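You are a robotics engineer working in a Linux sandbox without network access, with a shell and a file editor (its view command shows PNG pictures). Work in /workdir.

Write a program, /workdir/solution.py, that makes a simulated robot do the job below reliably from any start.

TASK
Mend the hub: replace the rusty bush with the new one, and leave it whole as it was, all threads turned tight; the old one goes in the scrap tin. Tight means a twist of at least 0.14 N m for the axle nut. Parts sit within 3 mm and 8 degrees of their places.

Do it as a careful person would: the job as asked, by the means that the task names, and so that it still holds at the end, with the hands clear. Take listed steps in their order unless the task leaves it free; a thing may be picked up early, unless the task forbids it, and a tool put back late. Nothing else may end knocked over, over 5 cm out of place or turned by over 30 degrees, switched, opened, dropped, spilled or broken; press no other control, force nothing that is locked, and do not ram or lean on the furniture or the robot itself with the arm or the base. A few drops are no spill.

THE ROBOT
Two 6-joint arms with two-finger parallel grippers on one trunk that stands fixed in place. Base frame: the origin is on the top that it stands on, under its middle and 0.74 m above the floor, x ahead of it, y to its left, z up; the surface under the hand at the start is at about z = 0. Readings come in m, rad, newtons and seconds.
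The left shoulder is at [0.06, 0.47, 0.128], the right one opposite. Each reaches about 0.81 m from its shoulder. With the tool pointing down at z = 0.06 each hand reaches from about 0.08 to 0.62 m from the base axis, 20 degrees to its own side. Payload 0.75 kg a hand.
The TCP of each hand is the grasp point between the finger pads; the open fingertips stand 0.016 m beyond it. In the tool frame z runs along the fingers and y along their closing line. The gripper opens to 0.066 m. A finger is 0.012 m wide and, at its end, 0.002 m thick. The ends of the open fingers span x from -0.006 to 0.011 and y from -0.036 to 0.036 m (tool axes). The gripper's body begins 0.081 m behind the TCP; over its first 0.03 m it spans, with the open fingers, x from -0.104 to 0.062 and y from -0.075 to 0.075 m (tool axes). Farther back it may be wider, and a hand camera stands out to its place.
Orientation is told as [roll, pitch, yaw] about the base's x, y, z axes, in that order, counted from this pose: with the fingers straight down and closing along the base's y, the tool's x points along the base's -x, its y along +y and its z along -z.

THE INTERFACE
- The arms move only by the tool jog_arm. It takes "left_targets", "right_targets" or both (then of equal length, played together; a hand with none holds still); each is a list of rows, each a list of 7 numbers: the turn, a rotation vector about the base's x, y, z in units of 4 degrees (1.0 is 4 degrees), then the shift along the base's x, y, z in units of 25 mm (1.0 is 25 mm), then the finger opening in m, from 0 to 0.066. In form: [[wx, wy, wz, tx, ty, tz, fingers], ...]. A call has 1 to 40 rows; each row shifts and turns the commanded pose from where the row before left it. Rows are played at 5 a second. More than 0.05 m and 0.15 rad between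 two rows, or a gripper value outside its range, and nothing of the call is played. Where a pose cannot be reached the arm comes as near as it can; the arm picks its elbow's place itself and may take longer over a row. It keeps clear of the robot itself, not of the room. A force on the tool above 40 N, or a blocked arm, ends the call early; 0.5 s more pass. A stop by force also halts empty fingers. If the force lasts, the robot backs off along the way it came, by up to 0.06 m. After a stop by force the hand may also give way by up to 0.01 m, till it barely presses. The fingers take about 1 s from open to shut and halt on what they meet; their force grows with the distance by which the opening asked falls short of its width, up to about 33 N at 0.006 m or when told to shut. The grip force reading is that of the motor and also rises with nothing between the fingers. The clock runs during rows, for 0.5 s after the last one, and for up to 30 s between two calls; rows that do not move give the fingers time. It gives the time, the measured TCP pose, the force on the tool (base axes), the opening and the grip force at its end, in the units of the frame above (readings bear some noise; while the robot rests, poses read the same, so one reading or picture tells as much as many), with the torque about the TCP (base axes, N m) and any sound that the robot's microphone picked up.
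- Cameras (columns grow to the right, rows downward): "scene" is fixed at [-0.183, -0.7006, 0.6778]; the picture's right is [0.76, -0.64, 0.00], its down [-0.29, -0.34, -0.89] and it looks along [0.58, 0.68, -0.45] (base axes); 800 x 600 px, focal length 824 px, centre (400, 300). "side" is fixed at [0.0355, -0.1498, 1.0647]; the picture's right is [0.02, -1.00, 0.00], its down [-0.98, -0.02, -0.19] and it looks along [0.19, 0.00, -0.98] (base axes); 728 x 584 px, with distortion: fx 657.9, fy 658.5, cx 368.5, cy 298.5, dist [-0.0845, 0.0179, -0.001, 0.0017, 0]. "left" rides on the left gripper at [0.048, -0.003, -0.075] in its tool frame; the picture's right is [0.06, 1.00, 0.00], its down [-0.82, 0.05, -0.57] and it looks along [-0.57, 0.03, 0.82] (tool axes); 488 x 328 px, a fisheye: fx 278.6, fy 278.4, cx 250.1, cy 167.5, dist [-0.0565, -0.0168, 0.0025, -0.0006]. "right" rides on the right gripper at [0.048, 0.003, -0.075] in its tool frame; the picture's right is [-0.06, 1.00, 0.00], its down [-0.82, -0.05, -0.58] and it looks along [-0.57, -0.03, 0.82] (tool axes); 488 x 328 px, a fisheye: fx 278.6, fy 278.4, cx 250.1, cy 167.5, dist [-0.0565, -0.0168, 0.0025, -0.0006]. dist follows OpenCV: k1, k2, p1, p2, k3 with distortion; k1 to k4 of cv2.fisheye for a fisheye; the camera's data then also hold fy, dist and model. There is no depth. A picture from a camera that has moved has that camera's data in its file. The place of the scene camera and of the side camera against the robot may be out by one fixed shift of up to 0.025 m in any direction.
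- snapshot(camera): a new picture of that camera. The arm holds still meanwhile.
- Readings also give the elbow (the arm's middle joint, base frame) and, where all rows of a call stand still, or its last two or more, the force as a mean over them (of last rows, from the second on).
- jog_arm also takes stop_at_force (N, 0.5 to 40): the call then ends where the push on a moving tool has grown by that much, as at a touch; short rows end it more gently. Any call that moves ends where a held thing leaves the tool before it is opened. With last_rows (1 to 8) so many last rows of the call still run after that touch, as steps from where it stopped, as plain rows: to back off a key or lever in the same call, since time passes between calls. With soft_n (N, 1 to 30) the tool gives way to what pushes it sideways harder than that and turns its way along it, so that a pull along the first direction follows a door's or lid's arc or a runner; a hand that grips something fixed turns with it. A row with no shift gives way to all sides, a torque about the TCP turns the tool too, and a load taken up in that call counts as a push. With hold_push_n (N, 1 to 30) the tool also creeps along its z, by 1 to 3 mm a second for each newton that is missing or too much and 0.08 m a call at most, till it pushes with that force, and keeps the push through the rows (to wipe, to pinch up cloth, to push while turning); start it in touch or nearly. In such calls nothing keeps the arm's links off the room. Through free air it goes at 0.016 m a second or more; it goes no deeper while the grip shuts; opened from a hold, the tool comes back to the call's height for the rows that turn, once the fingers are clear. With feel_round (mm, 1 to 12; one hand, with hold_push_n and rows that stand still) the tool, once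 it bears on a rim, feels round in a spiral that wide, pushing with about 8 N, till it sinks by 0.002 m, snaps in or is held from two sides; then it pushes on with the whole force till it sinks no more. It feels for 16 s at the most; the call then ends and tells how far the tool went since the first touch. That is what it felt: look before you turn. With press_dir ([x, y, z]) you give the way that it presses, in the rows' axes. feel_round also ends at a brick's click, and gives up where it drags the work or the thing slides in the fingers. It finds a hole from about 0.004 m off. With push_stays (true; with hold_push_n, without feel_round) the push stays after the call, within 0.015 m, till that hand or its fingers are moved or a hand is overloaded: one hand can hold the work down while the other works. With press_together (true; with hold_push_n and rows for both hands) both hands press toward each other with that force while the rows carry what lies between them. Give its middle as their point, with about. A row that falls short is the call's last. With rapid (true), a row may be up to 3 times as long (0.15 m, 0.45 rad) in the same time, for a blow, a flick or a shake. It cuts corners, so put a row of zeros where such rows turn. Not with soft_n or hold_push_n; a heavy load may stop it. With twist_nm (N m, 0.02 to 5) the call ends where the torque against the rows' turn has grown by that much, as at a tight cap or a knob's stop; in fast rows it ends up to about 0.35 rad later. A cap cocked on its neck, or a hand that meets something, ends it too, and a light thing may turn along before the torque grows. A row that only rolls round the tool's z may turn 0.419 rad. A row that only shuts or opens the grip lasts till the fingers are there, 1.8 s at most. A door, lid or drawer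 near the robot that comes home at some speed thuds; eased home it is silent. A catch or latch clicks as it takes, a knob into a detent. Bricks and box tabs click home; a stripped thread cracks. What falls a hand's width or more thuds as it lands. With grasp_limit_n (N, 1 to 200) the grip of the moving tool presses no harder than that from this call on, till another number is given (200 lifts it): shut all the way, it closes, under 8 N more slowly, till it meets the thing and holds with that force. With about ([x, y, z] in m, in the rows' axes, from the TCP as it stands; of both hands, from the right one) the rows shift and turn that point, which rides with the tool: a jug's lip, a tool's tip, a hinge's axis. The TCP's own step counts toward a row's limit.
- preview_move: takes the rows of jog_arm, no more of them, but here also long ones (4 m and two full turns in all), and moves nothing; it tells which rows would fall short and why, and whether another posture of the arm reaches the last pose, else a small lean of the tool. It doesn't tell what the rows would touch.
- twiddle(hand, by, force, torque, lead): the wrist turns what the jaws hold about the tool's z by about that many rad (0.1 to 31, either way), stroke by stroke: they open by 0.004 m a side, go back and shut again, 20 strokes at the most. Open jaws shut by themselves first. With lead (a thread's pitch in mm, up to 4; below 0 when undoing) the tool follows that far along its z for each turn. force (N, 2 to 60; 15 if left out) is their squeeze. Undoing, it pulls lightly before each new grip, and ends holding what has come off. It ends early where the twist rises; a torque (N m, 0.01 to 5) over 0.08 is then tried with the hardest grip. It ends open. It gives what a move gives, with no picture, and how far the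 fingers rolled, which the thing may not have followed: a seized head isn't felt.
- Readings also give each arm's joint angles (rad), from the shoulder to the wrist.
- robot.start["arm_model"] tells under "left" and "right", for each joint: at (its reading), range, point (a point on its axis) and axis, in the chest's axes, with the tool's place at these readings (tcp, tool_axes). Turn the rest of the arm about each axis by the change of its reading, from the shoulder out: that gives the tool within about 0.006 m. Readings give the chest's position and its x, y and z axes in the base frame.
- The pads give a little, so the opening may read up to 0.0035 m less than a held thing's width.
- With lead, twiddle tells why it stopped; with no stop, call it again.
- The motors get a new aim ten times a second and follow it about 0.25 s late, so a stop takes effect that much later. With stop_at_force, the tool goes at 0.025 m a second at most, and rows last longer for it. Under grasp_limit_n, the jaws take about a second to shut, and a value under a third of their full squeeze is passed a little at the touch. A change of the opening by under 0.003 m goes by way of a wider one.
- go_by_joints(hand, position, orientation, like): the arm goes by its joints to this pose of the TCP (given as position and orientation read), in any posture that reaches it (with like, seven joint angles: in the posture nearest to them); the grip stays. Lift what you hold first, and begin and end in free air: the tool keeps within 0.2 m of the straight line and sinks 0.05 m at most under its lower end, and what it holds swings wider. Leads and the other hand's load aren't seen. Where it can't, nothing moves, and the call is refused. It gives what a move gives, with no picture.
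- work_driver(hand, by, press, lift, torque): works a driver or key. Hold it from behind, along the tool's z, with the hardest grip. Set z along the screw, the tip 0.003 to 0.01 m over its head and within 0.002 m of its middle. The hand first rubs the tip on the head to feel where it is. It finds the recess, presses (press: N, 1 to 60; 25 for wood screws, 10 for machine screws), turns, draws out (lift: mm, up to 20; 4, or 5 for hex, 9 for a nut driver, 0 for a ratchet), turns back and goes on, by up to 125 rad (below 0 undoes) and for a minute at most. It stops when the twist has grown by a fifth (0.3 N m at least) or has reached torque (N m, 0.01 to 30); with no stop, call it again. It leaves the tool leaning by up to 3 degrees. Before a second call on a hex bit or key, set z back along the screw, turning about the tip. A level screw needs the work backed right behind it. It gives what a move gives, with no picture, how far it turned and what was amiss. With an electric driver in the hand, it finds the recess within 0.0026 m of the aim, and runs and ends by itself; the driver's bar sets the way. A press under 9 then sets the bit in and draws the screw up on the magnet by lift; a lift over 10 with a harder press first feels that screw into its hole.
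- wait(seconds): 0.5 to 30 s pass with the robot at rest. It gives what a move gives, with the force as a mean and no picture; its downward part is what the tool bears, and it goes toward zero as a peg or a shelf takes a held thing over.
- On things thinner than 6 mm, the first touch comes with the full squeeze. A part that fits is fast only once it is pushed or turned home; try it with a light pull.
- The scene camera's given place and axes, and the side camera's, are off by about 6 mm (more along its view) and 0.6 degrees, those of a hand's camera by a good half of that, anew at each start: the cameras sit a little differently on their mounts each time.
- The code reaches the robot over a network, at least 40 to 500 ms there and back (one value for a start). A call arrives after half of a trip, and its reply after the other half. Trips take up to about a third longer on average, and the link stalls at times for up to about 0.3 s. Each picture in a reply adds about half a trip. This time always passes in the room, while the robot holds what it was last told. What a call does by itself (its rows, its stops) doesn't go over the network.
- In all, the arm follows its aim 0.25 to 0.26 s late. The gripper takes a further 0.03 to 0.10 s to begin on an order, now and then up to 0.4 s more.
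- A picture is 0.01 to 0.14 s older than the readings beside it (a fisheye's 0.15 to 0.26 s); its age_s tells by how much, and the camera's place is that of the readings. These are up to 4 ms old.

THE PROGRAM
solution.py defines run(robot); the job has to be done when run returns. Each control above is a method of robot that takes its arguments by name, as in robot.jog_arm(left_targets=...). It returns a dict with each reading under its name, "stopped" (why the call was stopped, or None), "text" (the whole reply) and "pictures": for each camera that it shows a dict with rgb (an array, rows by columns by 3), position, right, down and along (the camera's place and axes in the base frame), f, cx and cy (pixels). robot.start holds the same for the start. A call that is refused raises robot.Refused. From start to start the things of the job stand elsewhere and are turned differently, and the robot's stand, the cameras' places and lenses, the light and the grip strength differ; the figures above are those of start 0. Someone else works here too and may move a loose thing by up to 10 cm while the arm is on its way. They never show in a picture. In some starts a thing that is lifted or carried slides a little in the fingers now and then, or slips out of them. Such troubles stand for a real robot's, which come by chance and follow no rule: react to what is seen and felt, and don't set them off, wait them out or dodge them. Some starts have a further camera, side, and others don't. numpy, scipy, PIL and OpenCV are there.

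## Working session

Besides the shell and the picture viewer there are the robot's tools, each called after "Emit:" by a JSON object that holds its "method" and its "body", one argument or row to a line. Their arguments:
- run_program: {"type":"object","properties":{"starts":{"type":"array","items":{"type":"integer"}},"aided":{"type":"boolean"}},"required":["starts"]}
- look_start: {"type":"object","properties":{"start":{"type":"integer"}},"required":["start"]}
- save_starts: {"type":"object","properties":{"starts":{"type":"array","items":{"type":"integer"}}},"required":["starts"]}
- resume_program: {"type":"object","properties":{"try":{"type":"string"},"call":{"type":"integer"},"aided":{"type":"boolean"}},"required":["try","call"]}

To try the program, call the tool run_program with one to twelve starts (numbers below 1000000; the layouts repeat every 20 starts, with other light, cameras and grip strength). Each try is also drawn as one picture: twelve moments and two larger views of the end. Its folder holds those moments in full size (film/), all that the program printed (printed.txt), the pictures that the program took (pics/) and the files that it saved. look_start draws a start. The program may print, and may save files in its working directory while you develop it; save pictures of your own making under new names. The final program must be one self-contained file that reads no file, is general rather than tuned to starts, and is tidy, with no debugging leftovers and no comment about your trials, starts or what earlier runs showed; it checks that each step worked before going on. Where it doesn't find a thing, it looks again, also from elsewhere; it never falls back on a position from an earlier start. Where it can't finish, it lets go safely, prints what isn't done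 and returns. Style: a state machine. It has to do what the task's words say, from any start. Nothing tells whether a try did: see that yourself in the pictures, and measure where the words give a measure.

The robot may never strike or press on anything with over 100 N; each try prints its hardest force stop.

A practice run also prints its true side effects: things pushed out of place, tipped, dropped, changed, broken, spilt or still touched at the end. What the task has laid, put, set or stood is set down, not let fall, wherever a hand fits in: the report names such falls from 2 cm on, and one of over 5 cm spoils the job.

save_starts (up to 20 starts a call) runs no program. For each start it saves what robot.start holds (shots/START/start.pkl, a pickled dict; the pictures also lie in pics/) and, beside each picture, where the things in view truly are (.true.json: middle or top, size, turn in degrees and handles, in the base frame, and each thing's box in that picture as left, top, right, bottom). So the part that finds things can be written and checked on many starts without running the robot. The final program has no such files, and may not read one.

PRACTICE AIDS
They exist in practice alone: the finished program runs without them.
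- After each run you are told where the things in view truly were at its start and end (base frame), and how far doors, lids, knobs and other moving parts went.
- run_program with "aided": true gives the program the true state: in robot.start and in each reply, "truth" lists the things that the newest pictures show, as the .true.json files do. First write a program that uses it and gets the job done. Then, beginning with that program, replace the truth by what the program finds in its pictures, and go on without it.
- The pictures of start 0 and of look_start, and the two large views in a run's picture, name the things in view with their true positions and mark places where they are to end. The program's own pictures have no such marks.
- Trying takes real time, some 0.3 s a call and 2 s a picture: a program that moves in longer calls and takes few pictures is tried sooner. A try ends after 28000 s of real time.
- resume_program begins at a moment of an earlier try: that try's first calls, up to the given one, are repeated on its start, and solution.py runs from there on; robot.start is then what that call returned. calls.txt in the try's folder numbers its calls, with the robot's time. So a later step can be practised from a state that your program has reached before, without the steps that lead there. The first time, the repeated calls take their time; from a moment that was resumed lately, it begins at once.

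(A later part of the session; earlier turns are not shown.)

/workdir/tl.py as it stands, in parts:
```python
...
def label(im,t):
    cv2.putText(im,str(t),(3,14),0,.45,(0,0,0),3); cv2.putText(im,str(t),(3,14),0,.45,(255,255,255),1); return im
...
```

```bash
cd /workdir && python3 sm.py 037
```

```text
== 037_start100
   survey@0 findloose@11 offnut@22 offspacer@115 offsprock@143 findrusty@169 scraprust@172 fitnewbus@210 fitsprock@240 fitspacer@289 fitnut@324 runnutdow@355 tightennu@410 withdraw@425
   twists: twists [0.29 0.31 0.36
   seen height: 0.6
   lowered: 5.9 | 3.8 | 6.6 | -1.7 | -0.4 | -2.4 | -1.3 | 0.1
   lift: -0.0/0.4 | 0.3/-1.3 | 0.5/-1.2 | 1.0/-4.0 | 2.3/0.6 | 4.9/1.6 | 3.5/-0.5 | 3.4/-1.0 | -0.4/-0.6 | -0.4/-0.5 | 3.7/-5.6 | 3.9/-4.5 | 0.7/-1.9 | 0.0/-0.3 | -0.0/-0.1 | 0.7/-1.3
   seated: bush 1.0 | sprocket 0.96 | spacer 0.47 | 0.93 0.6
   rust : rust [ 0.23 -0.01  0.06 -0.05]
   low: ['nut 0.6 [-0.1 -0.1 -0.1] 7', 'in hand rusty bush 0.63 [ 0.2 -0', 'nut 0.52 [ 0.1 -0.   1.1] 29', 'nut 0.62 [ 0.1 -0.   0.1] 29', 'nut 0.64 [ 0.  -0.   1.6] 34']
   grip worst xy 1.1 z -1.0..2.6 18
== 037_start101
   survey@0 findloose@11 offnut@22 offspacer@116 offsprock@149 findrusty@175 scraprust@178 fitnewbus@209 fitnewbus@219 fitsprock@258 fitspacer@305 fitnut@340 runnutdow@389 tightennu@453 withdraw@469
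   twists: twists [0.15 0.22 0.32 0.33
   seen height: 1.4
   lowered: 8.1 | -7.2 | 4.3 | 2.5 | -1.5 | -2.7 | -1.3 | 7. | 0.9
   lift: -1.6/-3.6 | -1.6/-1.7 | 0.5/-0.6 | -1.0/-5.6 | 1.9/0.3 | 5.2/-8.7 | 4.7/-1.7 | 4.6/-2.6 | 2.0/-3.1 | 1.2/-2.5 | 1.8/-4.5 | 1.6/-3.2 | -0.6/-0.4 | 0.0/-1.5 | 1.6/-1.3 | 0.9/-0.6
   seated: bush 1.0 | sprocket 0.95 | spacer 0.35 | 0.77 0.54
   rust : rust [ 0.25 -0.03 -0.03 -0.16]
   low: ['nut 0.55 [-0.1  0.1 -0.5] 7', 'in hand spacer 0.62 [-0.1  0.2  ', 'nut 0.57 [-0.5  0.   6.3] 3']
   grip worst xy 0.9 z -2.2..1.1 18
== 037_start102
   survey@0 findloose@11 offnut@22 offspacer@123 offsprock@151 findrusty@178 scraprust@181 fitnewbus@214 fitsprock@246 fitspacer@295 fitnut@333 runnutdow@366 tightennu@431 withdraw@446
   twists: twists [0.27 0.35 0.35
   seen height: 1.3
   lowered: 5.9 | -4.4 | -4.8 | 1.6 | 1.3 | -0.6 | -0.7 | 0.9
   lift: 0.1/-0.5 | -0.2/-1.7 | 2.2/-0.9 | 1.6/-1.9 | 2.2/-4.3 | 5.3/2.7 | 0.8/-1.5 | 1.2/1.5 | -1.5/-0.1 | -2.0/-1.4 | -0.6/-4.1 | 1.1/-4.4 | -0.4/0.4 | 0.3/-0.5 | 0.8/-1.4 | -0.1/-1.4
   seated: bush 0.97 | sprocket 0.95 | spacer 0.47 | 1.0 0.56
   rust : rust [ 0.27  0.   -0.01 -0.01]
   low: ['in hand rusty bush 0.57 [ 0.2 -0', 'in hand axle nut 0.62 [-0.2  0.2', 'nut 0.62 [0.1 0.  7.1] 24']
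   grip worst xy 1.4 z -2.3..2.2 19
== 037_start103
   survey@0 findloose@11 offnut@22 offspacer@133 offsprock@158 findrusty@192 scraprust@195 fitnewbus@228 fitsprock@264 fitspacer@312 fitnut@347 runnutdow@385 tightennu@452 withdraw@468
   twists: [0.17 0.22 0.22 0.26 0.3
   seen height: 1.0
   lowered: -4.5 | 7. | -6.6 | 7.8 | -1.4 | -2.1 | 0.3 | 0.6
   lift: 0.7/-3.7 | 0.0/4.4 | 3.7/-0.2 | 1.5/-1.7 | 3.4/-3.5 | 3.7/-5.4 | -1.8/-4.0 | -0.2/0.9 | 1.3/-3.1 | 1.1/-0.6 | 0.8/-2.0 | 0.6/-4.3 | -0.4/-0.7 | -0.3/-2.3 | 0.8/-1.5 | 1.6/-1.6
   seated: bush 1.0 | sprocket 0.97 | spacer 0.68 | 0.93 0.55
   rust : rust [-0.03 -0.04  0.24 -0.01]
   low: ['in hand rusty bush 0.6 [ 0.2 -0.', 'nut 0.59 [0.1 0.  0.2] 34']
   grip worst xy 1.6 z -1.2..2.1 19
== 037_start106
   survey@0 findloose@11 offnut@22 offspacer@111 offsprock@140 findrusty@166 scraprust@169 scraprust@187 scraprust@240 fitnewbus@257 fitsprock@288 fitspacer@338 fitnut@373 runnutdow@406 tightennu@461 withdraw@478
   twists: [0.14 0.13 0.25 0.3 0.32
   seen height: 1.1
   lowered: 9.1 | -3.2 | 4.8 | -3. | -2.9 | -3.9 | 0.8
   lift: -1.9/-4.6 | -1.6/-5.5 | 3.9/-4.1 | -0.0/1.1 | 4.2/-6.5 | 4.2/-8.4 | 2.3/-0.3 | 2.6/0.6 | -0.4/-3.0 | -0.4/-0.4 | 4.1/-7.2 | 3.6/-2.5 | 0.2/-2.3 | -1.1/1.1 | 0.9/-0.8 | 1.0/0.3
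   seated: bush 0.97 | sprocket 0.94 | spacer 0.31 | 0.95 0.59
   rust : rust [ 0.23 -0.01 -0.05 -0.04]
   low: ['recognise rusty bush 0.17 [18.7 ', 'recognise rusty bush 0.46 [-4.5 ', 'recognise rusty bush 0.46 [-3.4 ', 'recognise rusty bush 0.43 [-9.7 ', 'recognise rusty bush 0.47 [-20.2', 'recognise rusty bush 0.48 [-2.6 ', 'recognise rusty bush 0.44 [-5.7 ', 'recognise rusty bush 0.46 [  5.2', 'recognise rusty bush 0.34 [14.5 ', 'recognise rusty bush 0.25 [17.8 ', 'recognise rusty bush 0.46 [-4.5 ', 'recognise rusty bush 0.43 [ 6.3 ']
   grip worst xy 1.1 z -2.4..1.0 18
== 037_start107
   survey@0 findloose@11 offnut@22 offspacer@105 offsprock@131 findrusty@165 scraprust@168 fitnewbus@201 fitsprock@261 fitspacer@308 fitnut@342 runnutdow@374 tightennu@428 withdraw@443
   twists: twists [0.12 0.21 0.26 0.35
   seen height: -0.1
   lowered: 11.8 | 4.1 | -13.2 | 4.8 | -3.2 | -1.8 | -2.1 | -0.4 | -0.4
   lift: -1.1/1.5 | -1.7/-2.7 | -1.0/0.9 | 0.7/-3.1 | 3.7/-2.8 | 4.7/0.5 | 3.1/-0.1 | 2.7/-1.6 | -0.8/-0.4 | -0.3/-1.0 | -0.5/-2.5 | -0.0/-3.4 | 1.3/-4.1 | 1.8/-3.2 | -0.5/-1.6 | -0.4/-2.1 | -1.2/0.0 | -1.1/-0.8
   seated: bush 0.99 | sprocket 0.95 | spacer 0.33 | 0.91 0.62
   rust : rust [ 0.24  0.    0.01 -0.03]
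   low: ['nut 0.59 [-0.5 -0.1  6.8] 5']
   grip worst xy 1.0 z -0.9..1.4 18
== 037_start108
   survey@0 findloose@11 offnut@22 offspacer@118 offsprock@144 findrusty@172 scraprust@175 fitnewbus@205 fitnewbus@343 fitnewbus@351 fitsprock@386 fitspacer@436 fitnut@472 runnutdow@506 tightennu@567 withdraw@580
   twists: twists [0.28 0.35 0.33
   seen height: 1.1
   lowered: -4.9 | 5.4 | -9.2 | 8. | 6.6 | 8.5 | 14.9 | 6.4 | 6.1 | 14.8 | 13.2 | -3.7 | 4.8 | -2.7 | 0.8 | 0.7
   lift: -0.2/-0.4 | 0.1/-3.4 | 2.2/-3.2 | 2.6/-2.5 | 4.2/-7.3 | 4.2/-8.4 | -0.5/-4.0 | 3.3/-2.1 | 5.8/-2.2 | 4.2/-0.6 | -1.8/-0.6 | -2.5/-0.8 | 1.5/-4.6 | 0.9/-6.6 | 2.2/-2.8 | 2.4/-3.1 | 1.7/-1.1 | 1.1/-0.9
   seated: bush 0.97 | sprocket 0.91 | spacer 0.66 | 0.95 0.5
   rust : rust [0.21 0.   0.02 0.  ]
   low: ['recognise new bush 0.08 [ 8.1 -6', 'recognise new bush 0.17 [17.8 -8', 'nut 0.48 [ 0.2  0.  -0.1] 33']
   grip worst xy 0.7 z -1.0..0.6 18
== 037_start110
   survey@0 findloose@11 offnut@26 offspacer@123 offsprock@150 findrusty@182 scraprust@185 scraprust@249 fitnewbus@253 fitsprock@284 fitspacer@332 fitnut@369 runnutdow@401 runnutdow@465 tightennu@488 tightennu@498 withdraw@520
   twists: twists [0.1 0.27 0.29 0.28
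   seen height: 4.5
   lowered: 9. | 7. | -7.3 | -16.7 | -1.2 | -3.6 | 0.4 | 3.9
   lift: -0.8/-6.0 | 0.7/-2.4 | -2.5/4.0 | -1.5/-3.0 | 2.8/-1.9 | 0.7/1.9 | 0.0/0.2 | 4.0/-3.8 | -1.1/-0.2 | -0.5/0.4 | 0.6/-2.5 | 1.2/-4.4 | -1.2/0.7 | -1.1/0.8 | -0.5/-1.9 | -0.9/0.0
   seated: bush 0.99 | sprocket 0.96 | spacer 0.33 | 0.79 0.58
   rust : rust [ 0.23 -0.04 -0.   -0.04]
   low: ['in hand rusty bush 0.59 [ 0.1 -0', 'in hand axle nut 0.64 [ 0. -0.  ', 'nut 0.56 [-0.2 -0.2  0.4] 25']
   grip worst xy 1.3 z -3.7..3.6 20
== 037_start113
   survey@0 findloose@11 offnut@22 offspacer@126 offsprock@152 findrusty@178 scraprust@181 fitnewbus@211 fitnewbus@224 fitnewbus@240 fitnewbus@248 fitnewbus@256 fitnewbus@264 fitnewbus@272
   twists: 
   seen height: 
   lowered: 2.3 | 2. | 2.9 | 7.
   lift: 4.7/-12.9 | 0.2/-2.6 | -1.1/-1.1 | 1.7/-0.6 | 2.1/-2.0 | 4.3/-4.4 | 7.1/-0.5 | 2.2/-1.2 | 2.5/1.2 | 0.2/-1.4 | -0.5/-0.9
   seated: bush 0.57
   rust : rust [ 0.22  0.01 -0.05  0.02]
   low: ['recognise new bush 0.28 [  1.4 -', 'recognise new bush 0.24 [-8.5 11', 'recognise new bush 0.32 [-13.5  ', 'recognise new bush 0.53 [-1.  -1', 'recognise new bush 0.32 [ 3.   2', 'recognise new bush 0.43 [ 0.2  0', 'recognise new bush 0.3 [ 5.6 10.', 'recognise new bush 0.38 [-3.1 -5', 'recognise new bush 0.36 [ 2.4  7']
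   grip worst xy 0.7 z -1.0..1.1 11
== 037_start114
   survey@0 findloose@11 offnut@22 offspacer@123 offsprock@150 findrusty@177 scraprust@180 fitnewbus@211 fitsprock@243 fitspacer@293 fitnut@329 runnutdow@364 tightennu@423 withdraw@438
   twists: twists [0.2 0.25 0.31
   seen height: 1.1
   lowered: -5.2 | -1.2 | -5.3 | 7.3 | 1.2 | -1. | 0.4 | 0.9
   lift: 0.7/-2.3 | -2.4/4.3 | 4.0/-4.8 | 2.2/-4.8 | 3.5/-4.4 | 6.5/1.4 | -1.0/-4.2 | 5.3/1.1 | 1.6/-2.2 | 0.6/-1.8 | -0.2/-2.5 | 0.7/-2.6 | -0.6/-3.5 | -1.5/-1.7 | -0.6/-1.7 | 0.3/-0.9
   seated: bush 1.0 | sprocket 0.93 | spacer 0.51 | 0.95 0.59
   rust : rust [ 0.22 -0.01 -0.02 -0.02]
   low: ['in hand spacer 0.64 [-0.4 -0.5 -', 'in hand rusty bush 0.55 [ 0.2 -0', 'in hand axle nut 0.56 [ 0.1 -0.2', 'nut 0.57 [ 0.1 -0.  -0.1] 31']
   grip worst xy 1.2 z -2.1..0.9 19
== 037_start116
   survey@0 findloose@11 offnut@37 offspacer@137 offsprock@170 offsprock@183 findrusty@216 scraprust@219 fitnewbus@250 fitsprock@310 fitspacer@359 fitnut@391 runnutdow@424 tightennu@477 withdraw@490
   twists: twists [0.27 0.39 0.37
   seen height: 1.2
   lowered: -5.6 | -5.9 | -6.6 | 4. | 7.7 | 1.1 | 0.8 | 1.7 | 1.1
   lift: -0.9/2.7 | 0.5/2.2 | 1.4/0.8 | 0.9/-2.6 | 0.6/-0.4 | 2.6/-6.5 | 3.3/-3.4 | 2.2/-5.1 | 1.4/2.6 | -1.0/0.2 | -1.0/-0.1 | 1.0/-1.8 | 0.9/-1.0 | 1.6/-4.7 | 1.8/-5.0 | 2.4/-2.4 | 2.4/-2.6 | -0.7/0.4 | -1.4/0.6
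   seated: sprocket 0.95 | bush 1.0 | sprocket 0.95 | spacer 0.51 | 0.98 0.59
   rust : rust [ 0.21 -0.02 -0.03 -0.04]
   low: ['recognise new bush 0.18 [-6.7  8', 'recognise sprocket 0.21 [-14.8  ']
   grip worst xy 0.6 z -0.6..0.9 18
== 037_start118
   survey@0 findloose@11 offnut@24 offspacer@114 offsprock@144 findrusty@175 scraprust@178 fitnewbus@212 fitsprock@243 fitsprock@259 fitspacer@313 fitnut@348 runnutdow@383 tightennu@443 withdraw@457
   twists: twists [0.18 0.26 0.31
   seen height: -0.4
   lowered: -7.9 | -12.7 | -12.8 | 3.4 | -2.4 | -1.9 | -3. | -0.8
   lift: -0.1/3.3 | -1.1/4.1 | 2.6/-3.1 | 2.5/-0.2 | 3.1/0.0 | 3.6/0.7 | 2.7/0.0 | 1.8/0.6 | -1.3/-1.8 | -1.0/-2.0 | 1.2/-3.2 | 0.6/-3.2 | 1.2/-4.6 | 0.6/-2.8 | -2.0/-1.8 | -1.3/-0.4 | 0.4/-1.7 | 0.2/-0.9
   seated: bush 1.0 | sprocket 0.94 | spacer 0.51 | 0.95 0.55
   rust : rust [0.28 0.02 0.06 0.06]
   low: ['in hand rusty bush 0.64 [ 0.3 -0', 'in hand rusty bush 0.56 [-0.1 -0', 'recognise sprocket 0.22 [ -0.  -', 'nut 0.64 [ 0.1 -0.   6.8] 18', 'nut 0.59 [-0.3 -0.1 -0.9] 36']
   grip worst xy 0.7 z -1.1..1.0 18
```

```bash
cd /workdir && awk '/scrap_rusty_bush at call 169/,/scrap_rusty_bush at call 240/' runs/037_start106/trace.txt | cut -c1-230 | head -48; cat tl.py
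```

```text
   # ===== scrap_rusty_bush at call 169
170 349 l [148.  231.5 176.2] [  0.1   0.6 -70.1] F [ 2 -3 -3] Tz 0.03 gap 66.1    
171 snap37 l
172 352 l [132.9 232.8 209.4] [ -0.    0.4 -73.2] F [ 0 -4 -1] Tz -0.05 gap 66.1    
173 snap38 l
   # tin [0.1449 0.1806 0.04  ] 0
174 357 l [293.5  22.9 194.1] [  0.1  -0.7 -62.8] F [-6 13 -6] Tz -0.02 gap 66.1    
175 snap39 l
   # hub 0.91 [ 0.2 -0.2  0. ] [-0.1  0.  -0.2]
176 359 l [293.2  22.4 194.1] [  0.1  -0.4 -62.7] F [-8 13 -7] Tz 0.02 gap 45.7    
177 362 l [271.   26.4 126.3] [ -0.   -0.2 -60.2] F [ 1 -1 -1] Tz -0.05 gap 45.7    
178 snap40 l
   # hub 0.85 [-1.2  0.8 -1.4] [-0.1 -0.1  0.1]
179 365 l [271.1  27.2 110.3] [  0.1   0.1 -60.4] F [ 0  0 -1] Tz -0.03 gap 45.7    
180 367 l [270.3  27.5 109.2] [ -0.1   0.2 -60.4] F [ 0  0 -1] Tz 0.02 gap 45.7    
181 368 l [269.9  27.  109.2] [ -0.1   0.1 -60.3] F [-1  2 -1] Tz -0.05 gap 25.0    
182 370 l [270.3  27.  116.9] [  0.1   0.5 -60.4] F [ 3 -5  0] Tz -0.02 gap 25.0    
   # lift 2.3 [3.2, -4.8, -0.3]
183 372 l [269.5  26.7 137.6] [ -0.1   0.7 -60.2] F [ 4 -8  1] Tz -0.02 gap 25.0    
   # lift 2.6 [3.5, -7.5, 0.6]
184 snap41 l
   # in hand rusty bush 0.73 [-0.2  0.2 -0.1] [0. 0. 0.]
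185 378 l [148.1 179.5 191.7] [  0.2  -0.2 -73.6] F [ 1 -2  3] Tz -0.03 gap 0.0  stopped in row 24 (left hand): the held thing left the tool; the commanded pose is now the {'stopped in row 24 (left hand)': 'the held thing left the
   # scrap_rusty_bush: the rusty bush slipped out
186 379 l [148.1 179.4 191.7] [  0.2  -0.2 -73.6] F [ 1 -3  3] Tz -0.02 gap 15.9    
187 381 l [147.6 181.2 215.6] [  0.2   0.  -73.7] F [-3  6 -4] Tz -0.01 gap 15.9    
   # ===== scrap_rusty_bush at call 187
188 384 l [145.1 197.1 117.6] [  0.1   0.3 -73.2] F [ 1 -4 -1] Tz -0.04 gap 65.6    
189 snap42 l
   # recognise rusty bush 0.17 [18.7 -5.4 -6.7] [ 0. -0.  0.]
190 387 l [137.3 220.7 161.9] [ -0.2  -0.5 -73.2] F [-1  0  2] Tz 0.03 gap 65.6    
191 snap43 l
   # scan [0.15 0.18 0.01] [(array([0.285, 0.259, 0.023]), 0.9), (array([0.105, 0.152, 0.038]), 0.46), (array([0.22 , 0.066, 0.036]), 0.54), (array([0.108, 0.19 , 0.025]), 0.54), (array([0.118, 0.17 , 0.019]), 0.5), (array([0.117,
192 391 l [273.8 273.6 110.9] [  0.    0.3 -43. ] F [ 4 -2  1] Tz -0.02 gap 65.6    
193 snap44 l
   # recognise rusty bush 0.71 [-10.7  -0.9   4.2] [ 0.  0. -0.]
194 399 l [ 43.2 173.  116.5] [ -0.1 -14.8   0.2] F [2 2 0] Tz 0.02 gap 65.6    
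195 snap45 l
   # recognise rusty bush 0.46 [-4.5 -0.4  6.3] [-0.  -0.   4.5]
196 405 l [167.3 182.7 156.6] [  0.1   0.6 -70. ] F [ 1 -3  0] Tz -0.02 gap 65.6    
197 snap46 l
   # scan [0.18 0.14 0.01] [(array([0.283, 0.263, 0.024]), 0.9), (array([0.297, 0.185, 0.036]), 0.49), (array([0.102, 0.146, 0.024]), 0.54), (array([0.187, 0.21 , 0.023]), 0.44), (array([0.117, 0.169, 0.019]), 0.49), (array([0.116
198 413 l [ 40.5 167.9 115.4] [ -0.  -14.5   2.7] F [ 0  1 -2] Tz -0.08 gap 65.6    
199 snap47 l
   # recognise rusty bush 0.46 [-3.4  2.1  6. ] [ 0.  -0.1  2.5]
200 422 l [144.  202.3 118.5] [  -7.    -6.9 -129.6] F [ 2 -7  1] Tz -0.1 gap 65.6    
201 426 l [166.9 210.3 114.7] [  -0.3  -14.8 -159. ] F [ 2 -4 -1] Tz -0.03 gap 65.6    
202 snap48 l
import pickle, numpy as np, cv2, sys, glob, os, time
np.set_printoptions(precision=4, suppress=True, linewidth=200)
src=''.join(open('/workdir/src/'+f).read() for f in sorted(os.listdir('/workdir/src')) if f.endswith('.py') and f!='dev.py')
exec(compile(src,'solution','exec'),globals())
from mont import mont
def note(*a): print('   #',*a)
def change(a, b): return f'{np.round((a.p - b.p) * 1000, 1)} {np.round(turn_vector(a.R @ b.R.T) / DEG, 1)}'
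def rundir(run):
    return sorted(glob.glob(f'/workdir/runs/{run}' if 'start' in run else f'/workdir/runs/{run}*'))[0] if not run.startswith('/') else run
def load(run,n):
    f=f'{rundir(run)}/snap{n:03d}'
    d=pickle.load(open(f+'.pkl','rb'))
    v=View.__new__(View); v.__dict__.update(d['view'])
    if not hasattr(v,'rgb'):
        v.rgb=cv2.imread(f+'.png')[...,::-1].copy(); v.clear=np.unpackbits(v.clear).reshape(v.rgb.shape[:2])>0
    v.image=v.rgb.astype(np.float32); v.meta=d
    v.truth={t['name']:t for t in d['state'].get('truth',[])}
    return v
def moves(run):
    out=[]
    with open(rundir(run)+'/moves.pkl','rb') as f:
        while True:
            try: out.append(pickle.load(f))
            except EOFError: return out
def canvas(v,k=4):
    return cv2.resize(v.rgb[...,::-1],None,fx=k,fy=k,interpolation=cv2.INTER_CUBIC)
def dots(im,v,P,col=(0,255,0),k=4,r=1):
    for u in v.project(np.asarray(P)):
        cv2.circle(im,(int(round(((u[0]+.5)*k-.5)*16)),int(round(((u[1]+.5)*k-.5)*16))),int(r*16),col,-1,cv2.LINE_AA,4)
def draw(im,v,shape,f,col=(0,255,0),k=4,r=1):
    use=shape.visible((v.p-f.p)@f.R)
    dots(im,v,shape.P[use]@f.R.T+f.p,col,k,r)
def crop(im,v,p,half,k=4):
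    u=((v.project(np.asarray(p))+.5)*k).astype(int); h=half*k
    pad=cv2.copyMakeBorder(im,h,h,h,h,cv2.BORDER_CONSTANT); u=np.clip(u,0,[im.shape[1],im.shape[0]])
    return pad[u[1]:u[1]+2*h,u[0]:u[0]+2*h].copy()
def label(im,t):
    cv2.putText(im,str(t),(3,14),0,.45,(0,0,0),3); cv2.putText(im,str(t),(3,14),0,.45,(255,255,255),1); return im
def loadjob(run, call=None):
    dev=open('/workdir/src/dev.py').read(); exec(dev[dev.index('def _unpack'):dev.index('def checkpoint')],globals()); globals().update(_c=[0],_n=[0])
    d=pickle.load(open(sorted(glob.glob(f'{rundir(run)}/ck{"" if call is None else "%04d"%call}*.pkl'))[-1],'rb'))
    class P: start=d['start']
    job=Job(P()); _unpack(job,d); return job
```

```bash
cd /workdir && awk '/fit_new_bush at call 211/,/fit_new_bush at call 248/' runs/037_start113/trace.txt | cut -c1-230
```

```text
   # ===== fit_new_bush at call 211
212 438 l [250.1 195.8 132.5] [  0.1   0.1 -55.7] F [ 1 -2  0] Tz -0.03 gap 65.8    
213 snap47 l
   # recognise new bush 1.0 [ 0.9 -1.8  0.6] [0.1 0.1 0. ]
214 440 l [249.8 195.7 132.6] [  0.    0.1 -55.7] F [ 1 -1  0] Tz -0.02 gap 45.8    
215 442 l [262.5 170.4  64.1] [ -0.    0.1 -60. ] F [ 5 -6  0] Tz 0.06 gap 45.8    
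216 snap48 l
   # recognise new bush 0.96 [-0.   1.4 -0.7] [0.  0.1 0. ]
217 445 l [261.5 173.1  46.8] [  0.1   0.  -60. ] F [0 1 0] Tz -0.03 gap 45.8    
218 446 l [261.7 173.   46.8] [ -0.   -0.  -60.1] F [-1  0 -1] Tz -0.03 gap 24.7    
219 448 l [261.7 174.3  56.6] [  0.   -0.  -60.2] F [ 0  0 -1] Tz -0.07 gap 24.7    
   # lift 0.2 [-0.4, 0.2, -1.4]
220 451 l [261.6 174.5  77.3] [ -0.   -0.2 -60.1] F [ 0 -1 -1] Tz -0.02 gap 24.7    
   # lift -0.5 [0.0, -1.2, -0.9]
221 snap49 l
   # in hand new bush 0.92 [-0.1  0.2 -0.1] [0. 0. 0.]
222 455 l [307.2  74.1 169.4] [  0.1   0.7 -54. ] F [-2  3 -4] Tz -0.01 gap 0.0  stopped in row 17 (left hand): the held thing left the tool; the commanded pose is now the {'heard': 'thud', 'stopped in row 17 (left hand)': 'the he
   # fit_new_bush: the new bush slipped out
223 456 l [307.7  74.  169.9] [  0.2   0.6 -54. ] F [ 2 -3 -1] Tz 0.0 gap 16.0    
224 458 l [308.4  72.9 196.8] [  0.2   0.2 -54. ] F [-2  1 -4] Tz 0.02 gap 16.0    
   # ===== fit_new_bush at call 224
225 461 l [297.4  93.3 127.4] [ -0.2  -0.5 -58.1] F [-4  5 -3] Tz -0.02 gap 65.9    
226 snap50 l
   # recognise new bush 0.28 [  1.4 -21.6  -0.4] [-0. -0.  0.]
227 464 l [321.8  61.2 198.2] [ -0.   -0.4 -57.7] F [-4  8 -5] Tz -0.01 gap 65.9    
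228 snap51 l
   # hub 0.94 [ 0.9 -1.6  1.3] [ 0.2  0.1 -0. ]
   # seated new bush 0.57 [-1.1  3.4 11.3] [-0.  0. -0.]
   # scan [0.33 0.05 0.11] [(array([0.301, 0.021, 0.102]), 0.97), (array([0.355, 0.069, 0.102]), 1.0), (array([0.303, 0.076, 0.115]), 0.65), (array([0.35 , 0.021, 0.107]), 0.57), (array([0.313, 0.029, 0.105]), 0.39), (array([0.358
229 468 l [294.9  93.7 207.9] [  0.    0.3 -58.3] F [ 3 -6  0] Tz 0.01 gap 65.9    
230 snap52 l
   # recognise new bush 0.24 [-8.5 11.3 10.9] [-0.1 -0.   0. ]
231 474 l [238.4  10.3 188.4] [ -0.  -20.3  16.3] F [-1  8 -5] Tz -0.14 gap 65.9    
232 snap53 l
   # recognise new bush 0.32 [-13.5  -1.1  -1.7] [ -0.    0.1 -22.1]
233 483 l [387.4 126.2 185.4] [  -0.3  -20.3 -118.1] F [ 0  0 -2] Tz 0.08 gap 65.9    
234 snap54 l
   # recognise new bush 0.8 [ 0.7 -8.6 -3.1] [ 0.7 -0.3  2.1]
235 489 l [225.7 325.5 257.5] [ -0.    4.2 -41.5] F [ 3 -2  3] Tz -0.04 gap 65.9    
236 snap55 l
   # spot new bush [0.241  0.2043 0.006 ]
237 491 l [225.2 326.  256.6] [  0.    4.4 -41.5] F [ 3 -3  2] Tz -0.03 gap 45.8    
238 497 l [357.3  71.  134.9] [  -0.5  -33.9 -115.9] F [2 0 0] Tz -0.09 gap 45.8    
239 snap56 l
   # recognise new bush 0.53 [-1.  -1.  -3.8] [-0.4  0.2  7.2]
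   # fit_new_bush: the new bush is no longer where it was
240 500 l [356.9  72.2 158.9] [  -0.6  -33.6 -116.3] F [ 5 -4  1] Tz -0.18 gap 45.8    
   # ===== fit_new_bush at call 240
241 503 l [384.8 118.3 181.1] [  -0.5  -20.  -116.1] F [10 -7  2] Tz -0.12 gap 66.0    
242 snap57 l
   # recognise new bush 0.65 [0.9 1.5 1.9] [ 0.7 -0.3  0.1]
243 509 l [225.7 325.4 255.7] [ -0.1   4.4 -41.8] F [ 6 -4  4] Tz -0.04 gap 66.0    
244 snap58 l
   # spot new bush [0.241  0.2043 0.006 ]
245 511 l [225.4 325.6 255.7] [ -0.2   4.5 -41.8] F [ 3 -2  1] Tz 0.0 gap 45.9    
246 518 l [356.7  71.9 137.7] [   0.1  -38.1 -116.3] F [ 2 -3  1] Tz -0.08 gap 45.9    
247 snap59 l
   # recognise new bush 0.32 [ 3.   2.5 -3.2] [ 0.7 -0.2 24.7]
   # fit_new_bush: the new bush is no longer where it was
248 521 l [355.9  73.1 160.5] [  -0.3  -37.8 -116. ] F [-2  2 -2] Tz 0.13 gap 45.9    
   # ===== fit_new_bush at call 248
```

```bash
cd /workdir && cat mont.py; python3 - <<'E'
from tl import *
ims=[label(cv2.imread(f'runs/037_start113/snap{n:03d}.png'),n) for n in (49,50,51,54,55,56)]
cv2.imwrite('v/a.png',np.vstack([np.hstack(ims[:3]),np.hstack(ims[3:])]))
ims=[label(cv2.imread(f'runs/037_start106/snap{n:03d}.png'),n) for n in (38,41,42,43,45,46)]
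cv2.imwrite('v/b.png',np.vstack([np.hstack(ims[:3]),np.hstack(ims[3:])]))
E
cat src/c_models.py
```

```text
import sys, cv2, numpy as np
def mont(ims, cols, out, w=None):
    ims=[cv2.imread(i) if isinstance(i,str) else i for i in ims]
    if w: ims=[cv2.resize(i,(w,int(i.shape[0]*w/i.shape[1])),interpolation=cv2.INTER_AREA if w<i.shape[1] else cv2.INTER_CUBIC) for i in ims]
    H=max(i.shape[0] for i in ims); W=max(i.shape[1] for i in ims)
    rows=(len(ims)+cols-1)//cols
    M=np.zeros((rows*H,cols*W,3),np.uint8)
    for k,i in enumerate(ims):
        r,c=divmod(k,cols); M[r*H:r*H+i.shape[0],c*W:c*W+i.shape[1]]=i
    cv2.imwrite(out,M)
if __name__=='__main__':
    mont(sys.argv[4:],int(sys.argv[2]),sys.argv[1],int(sys.argv[3]) or None)


BOARD = 0.012
HUB_TOP = 0.092
BUSH_TOP = 0.102
PLATE = 0.110
BOSS_TOP = 0.125
NUT_SEAT = 0.139
NUT_FREE = 0.1465
AXLE_TOP = 0.154
PIN_CIRCLE = 0.03625
TIN_TOP = 0.04
FINE = ((3, None), (2, None), (1.5, None))


def circle(radius, z, count, centre=(0, 0), first=0.0, side=1):
    """Points, normals and tangents of a level circle; side -1 makes it a hole."""
    a = first + np.arange(count) * 2 * np.pi / count
    N = np.stack([np.cos(a), np.sin(a), 0 * a], 1)
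    return N * radius + [centre[0], centre[1], z], N * side, np.cross(UP, N)


def polygon(corners, shares):
    step = np.roll(corners, -1, 0) - corners
    T = np.tile(unit(step), (len(shares), 1))
    return np.concatenate([corners + step * share for share in shares]), np.cross(T, UP), T


def hexagon(radius, z, centre=(0, 0), shares=(0.2, 0.4, 0.6, 0.8)):
    return polygon(circle(radius, z, 6, centre)[0], shares)


class Shape:
    """The edges of a thing in its own frame, each as (points, kind, name, polarity).

    The kind tells when an edge shows: 'flat' with the top face, 'top' where the wall below it faces away, 'foot' where
    the wall above it faces the camera, 'rim' in either case. Polarity 1 means brighter along the normal.
    Blocks are upright cylinders (x, y, radius, low, high) that hide edges.
    """

    def __init__(self, edges, blocks=()):
        self.P, self.N, self.T = (np.concatenate([edge[0][k] for edge in edges]) for k in range(3))
        self.kind, self.name, self.sign = (np.concatenate([[edge[k]] * len(edge[0][0]) for edge in edges])
                                           for k in (1, 2, 3))
        self.kinds = [self.kind == kind for kind in ('flat', 'top', 'foot', 'rim')]
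        self.blocks = blocks

    def visible(self, eye):
        sight = unit(eye - self.P)
        above, facing = sight[:, 2] > 0.25, (sight * self.N).sum(1) > 0.05
        ok = np.select(self.kinds, [above, above & ~facing, facing, above | facing], False)
        for x, y, radius, low, high in self.blocks:
            for z in np.linspace(low, high, 8):
                Q = self.P + sight * ((z - self.P[:, 2]) / sight[:, 2])[:, None]
                ok &= (z < self.P[:, 2] + 0.002) | (np.hypot(Q[:, 0] - x, Q[:, 1] - y) > radius)
        return ok


def seat_of(k):
    return PIN_CIRCLE * toward((k + 0.5) * np.pi / 2)


def sprocket_shape():
    """The sprocket about the middle of its plate's top, without what the axle and its parts may hide."""
    corners = [radius * toward(2.46 * DEG + k * 2 * np.pi / 34 + width / 2 / radius) for k in range(34)
               for radius, width in ((0.06414, -0.0055), (0.069, -0.0039), (0.069, 0.0039), (0.06414, 0.0055))]
    edges = [(polygon(np.array(corners), (0.5,)), 'top', 'teeth', 0),
             (circle(0.0205, 0.015, 36), 'top', 'boss', 0), (circle(0.0205, 0, 36), 'foot', 'boss', 0)]
    for k in range(4):
        edges.append((circle(0.007, 0, 12, 0.04914 * toward(k * np.pi / 2), side=-1), 'top', 'holes', 0))
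        edges.append((hexagon(0.00658, 0.0017, seat_of(k), (0.35, 0.65)), 'flat', 'bolts', 0))
    return Shape(edges, [(0, 0, 0.0204, 0.001, 0.015), (0, 0, 0.012, 0.015, AXLE_TOP - PLATE)])


def spinning_sprocket_shape():
    """Those of its edges that do not depend on how it is spun."""
    P, N, T = circle(0.0665, 0, 60)
    return Shape([((P, T, N), 'flat', 'flanks', 0), (circle(0.069, 0, 60), 'top', 'tips', 0),
                  (circle(0.06414, 0, 60), 'top', 'roots', 0), (circle(0.0205, 0.015, 24), 'rim', 'boss', 0)])


SPROCKET, SPINNING_SPROCKET = sprocket_shape(), spinning_sprocket_shape()


def hub_shape(rusty=None, empty=None):
    """The bare hub about the middle of its bushes' tops."""
    edges = [(circle(0.05455, -0.01, 90), 'rim', 'rim', -1), (circle(0.0628, -0.0292, 90), 'foot', 'flange', -1),
             (circle(0.0158, 0.001, 30), 'foot', 'collar', -1), (circle(0.0043, 0.0515, 14), 'flat', 'axle', 0)]
    blocks = [(0, 0, 0.006, 0.002, 0.049), (0, 0, 0.0156, -0.009, 0.001)]
    for k in range(4):
        centre = seat_of(k)[:2]
        if k == empty:
            edges.append((circle(0.0134, -0.0103, 36, centre, side=-1), 'foot', 'socket', -1))
            continue
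        edges.append((circle(0.013, -0.0103, 28, centre), 'foot', 'feet', 1))
        if k == rusty:
            edges.append((circle(0.013, 0, 28, centre), 'top', 'rust', 1))
        else:
            edges.append((circle(0.0114, 0, 28, centre), 'flat', 'rings', 1))
            edges.append((circle(0.006, 0, 20, centre), 'flat', 'rings', LINE))
        blocks.append((*centre, 0.0128, -0.009, 0))
    return Shape(edges, blocks)


def barrel_shape(radius, height):
    """A part on its side: its ends, and the streaks that light draws along its wall."""
    streaks = [circle(radius, -depth, 24) for depth in np.linspace(0.2, 0.8, 4) * height]
    return Shape([((P, N, np.tile(UP, (len(P), 1))), 'foot', 'wall', 0) for P, N, _ in streaks]
                 + [(circle(radius, -height, 36), 'foot', 'foot', 0), (circle(radius, 0, 36), 'rim', 'rim', 0)])


class Fit:
    """A thing's pose, with the share of its visible edge points that a picture bears out."""

    def __init__(self, p, R, share=0.0):
        self.p, self.R, self.share = np.array(p, float), R, share

    @property
    def yaw(self):
        return heading(self.R[:, 0])

    @property
    def tilt(self):
        return float(np.arccos(np.clip(self.R[2, 2], -1, 1)))

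    @property
    def lies(self):
        return self.tilt > 45 * DEG

    def place(self, points):
        return points @ self.R.T + self.p

    def __matmul__(self, other):
        return Fit(self.place(other.p), self.R @ other.R)

    def inverse(self):
        return Fit(-self.p @ self.R, self.R.T)

    def shifted(self, step):
        return Fit(self.p + step, self.R)

    def spun(self, angle):
        return Fit(self.p, about_z(angle) @ self.R)


def outline(view, shape, fit, use):
    return view.normals(fit.place(shape.P[use]), shape.N[use] @ fit.R.T, shape.T[use] @ fit.R.T)


def fit_shape(view, shape, guess, stages, shift=0.01, tilt=0.05, spin=0.1, level=None, anchor=None):
    """Pull a shape onto the picture's edges. Stages are (reach in px, edge names or None for all).

    shift, level (height), tilt and spin say how far the pose is expected to lie from anchor (or guess).
    """
    anchor = anchor or guess
    spread = np.array([shift, shift, level or shift, tilt, tilt, spin, 0.15])
    x = np.r_[guess.p - anchor.p, turn_vector(guess.R @ anchor.R.T), 0] / spread

    def pose(x):
        return Fit(anchor.p + x[:3] * spread[:3], turn(x[3:6] * spread[3:6]) @ anchor.R)

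    for reach, names in stages:
        fit = pose(x)
        use = shape.visible((view.p - fit.p) @ fit.R) & view.sees(view.project(fit.place(shape.P)))
        if names:
            use &= np.isin(shape.name, names)
        if use.sum() < 8:
            return fit
        uv, n = outline(view, shape, fit, use)
        offset, strength, polarity = view.edges(uv, n, reach, shape.sign[use])
        seen, ok = uv + n * offset[:, None], strength > 2.5
        weight = ok * np.sqrt(np.minimum(strength / 10, 1))

        def miss(x):
            return ((view.project(pose(x).place(shape.P[use])) - seen) * n).sum(1) + x[6] * spread[6] * polarity

        scale = max(0.4, reach / 4)
        for _ in range(5):
            r = miss(x)
            J = np.stack([(miss(x + step) - r) / 1e-3 for step in np.eye(7) * 1e-3], 1)
            w = weight ** 2 / (1 + (r / scale) ** 2) / (2 * scale) ** 2
            x = x - np.linalg.solve(J.T @ (J * w[:, None]) + np.eye(7), J.T @ (w * r) + x)
    fit = pose(x)
    fit.share = np.sum(ok & (np.abs(miss(x)) < 0.7)) / max(use.sum(), len(use) / 5)
    return fit


def slide(view, shape, guess, reach, step=1):
    """The guess, shifted at its height by up to reach px to where the edges' directions suit it best, and that score."""
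    use = shape.visible((view.p - guess.p) @ guess.R)
    if not use.any():
        return Fit(guess.p, guess.R)
    uv, n = outline(view, shape, guess, use)
    shifts = np.arange(-reach, reach + 1, step)
    rows, columns = view.clear.shape
    u = np.clip(np.round(uv[:, 0]).astype(int)[:, None, None] + shifts[None, None], 0, columns - 1)
    v = np.clip(np.round(uv[:, 1]).astype(int)[:, None, None] + shifts[None, :, None], 0, rows - 1)
    suits = (((n[:, 0] - 1j * n[:, 1]) ** 2)[:, None, None] * view.grain[v, u]).real
    scores = np.array([suits[shape.name[use] == name].mean(0) for name in np.unique(shape.name[use])])
    score = (scores.mean(0) + scores.min(0)) / 2
    row, column = np.unravel_index(score.argmax(), score.shape)
    p = view.on_level(view.project(guess.p) + shifts[[column, row]], guess.p[2])
    return Fit(p, guess.R, score.max())


def agreement(view, shape, places, axes, blur):
    """How well the edges' directions, spread by blur px, suit the shape at each of many like poses."""
    use = shape.visible((view.p - places[0]) @ axes[0])
    P, T = (points[use] @ axes.transpose(0, 2, 1) for points in (shape.P, shape.T))
    uv = view.project(P + places[:, None])
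    t = unit(view.project(P + places[:, None] + T * 1e-4) - uv)
    grain = view.colours(uv, cv2.GaussianBlur(view.grain[..., None].view(np.float32), (0, 0), blur))
    suits = ((t[..., 1] + 1j * t[..., 0]) ** 2 * (grain[..., 0] + 1j * grain[..., 1])).real
    return sum(suits[:, shape.name[use] == name].mean(1) for name in np.unique(shape.name[use])) / 4


def best(fits):
    return max(fits, key=lambda fit: fit.share)


def grid(centre, half, step, heights=(0.0,)):
    axis = np.arange(-half, half + step / 2, step)
    return np.stack(np.meshgrid(axis, axis, heights), -1).reshape(-1, 3) + centre


def toothed(view, places, axes, blur):
    """How much busier the picture is on the ring of teeth than just inside it, for a sprocket at each of many poses."""
    busy = cv2.GaussianBlur(np.abs(view.grain), (0, 0), blur)
    teeth, plate = (view.colours(view.project(circle(radius, 0, 50)[0] @ axes.transpose(0, 2, 1) + places[:, None]), busy)
                    for radius in (0.0665, 0.059))
    return (teeth - plate).mean(1)


def find_sprocket(view, guess, radius, tilt, spin):
    """The best fit of the sprocket within radius of the guess, and tilted and spun from it by up to these angles."""
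    sight = guess.p - view.p
    across = np.array([view.R[:, 0], unit(np.cross(sight, view.R[:, 0])), unit(sight)])
    pixels = view.focal[0] / np.linalg.norm(sight)
    random, x = np.random.default_rng(0), np.zeros((1, 6))
    for blur, scale in ((0.002, 1), (0.0015, 0.3), (0.00125, 0.15), (0.001, 0.08)):
        steps = random.uniform(-scale, scale, (1500, 6)) * [radius, radius, 0.015, tilt, tilt, 0]
        x = np.vstack([x, random.choice(x, len(steps)) + steps])
        places, axes = guess.p + x[:, :3] @ across, guess.R @ Rotation.from_rotvec(x[:, 3:]).as_matrix()
        score = toothed(view, places, axes, blur * pixels)
        if scale < 1:
            score += agreement(view, SPINNING_SPROCKET, places, axes, blur * pixels)
        order = np.argsort(-score)[:30]
        x = x[order]
    spins = np.array([about_z(angle) for angle in np.arange(-spin, spin, 1.5 * DEG)])
    rough = [guess]
    for k in order[::10]:
        score = agreement(view, SPROCKET, np.tile(places[k], (len(spins), 1)), axes[k] @ spins, 2)
        rough.append(Fit(places[k], axes[k] @ spins[score.argmax()]))
    plain = ('holes', 'bolts', 'boss')
    fit = best(fit_shape(view, SPROCKET, fit, ((5, plain), (3, plain), (2, plain)), tilt=0.06) for fit in rough)
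    quarters = (0, np.pi / 2) if spin >= np.pi / 4 else (0,)
    return best(fit_shape(view, SPROCKET, Fit(fit.p, fit.R @ about_z(angle)), FINE) for angle in quarters)
```

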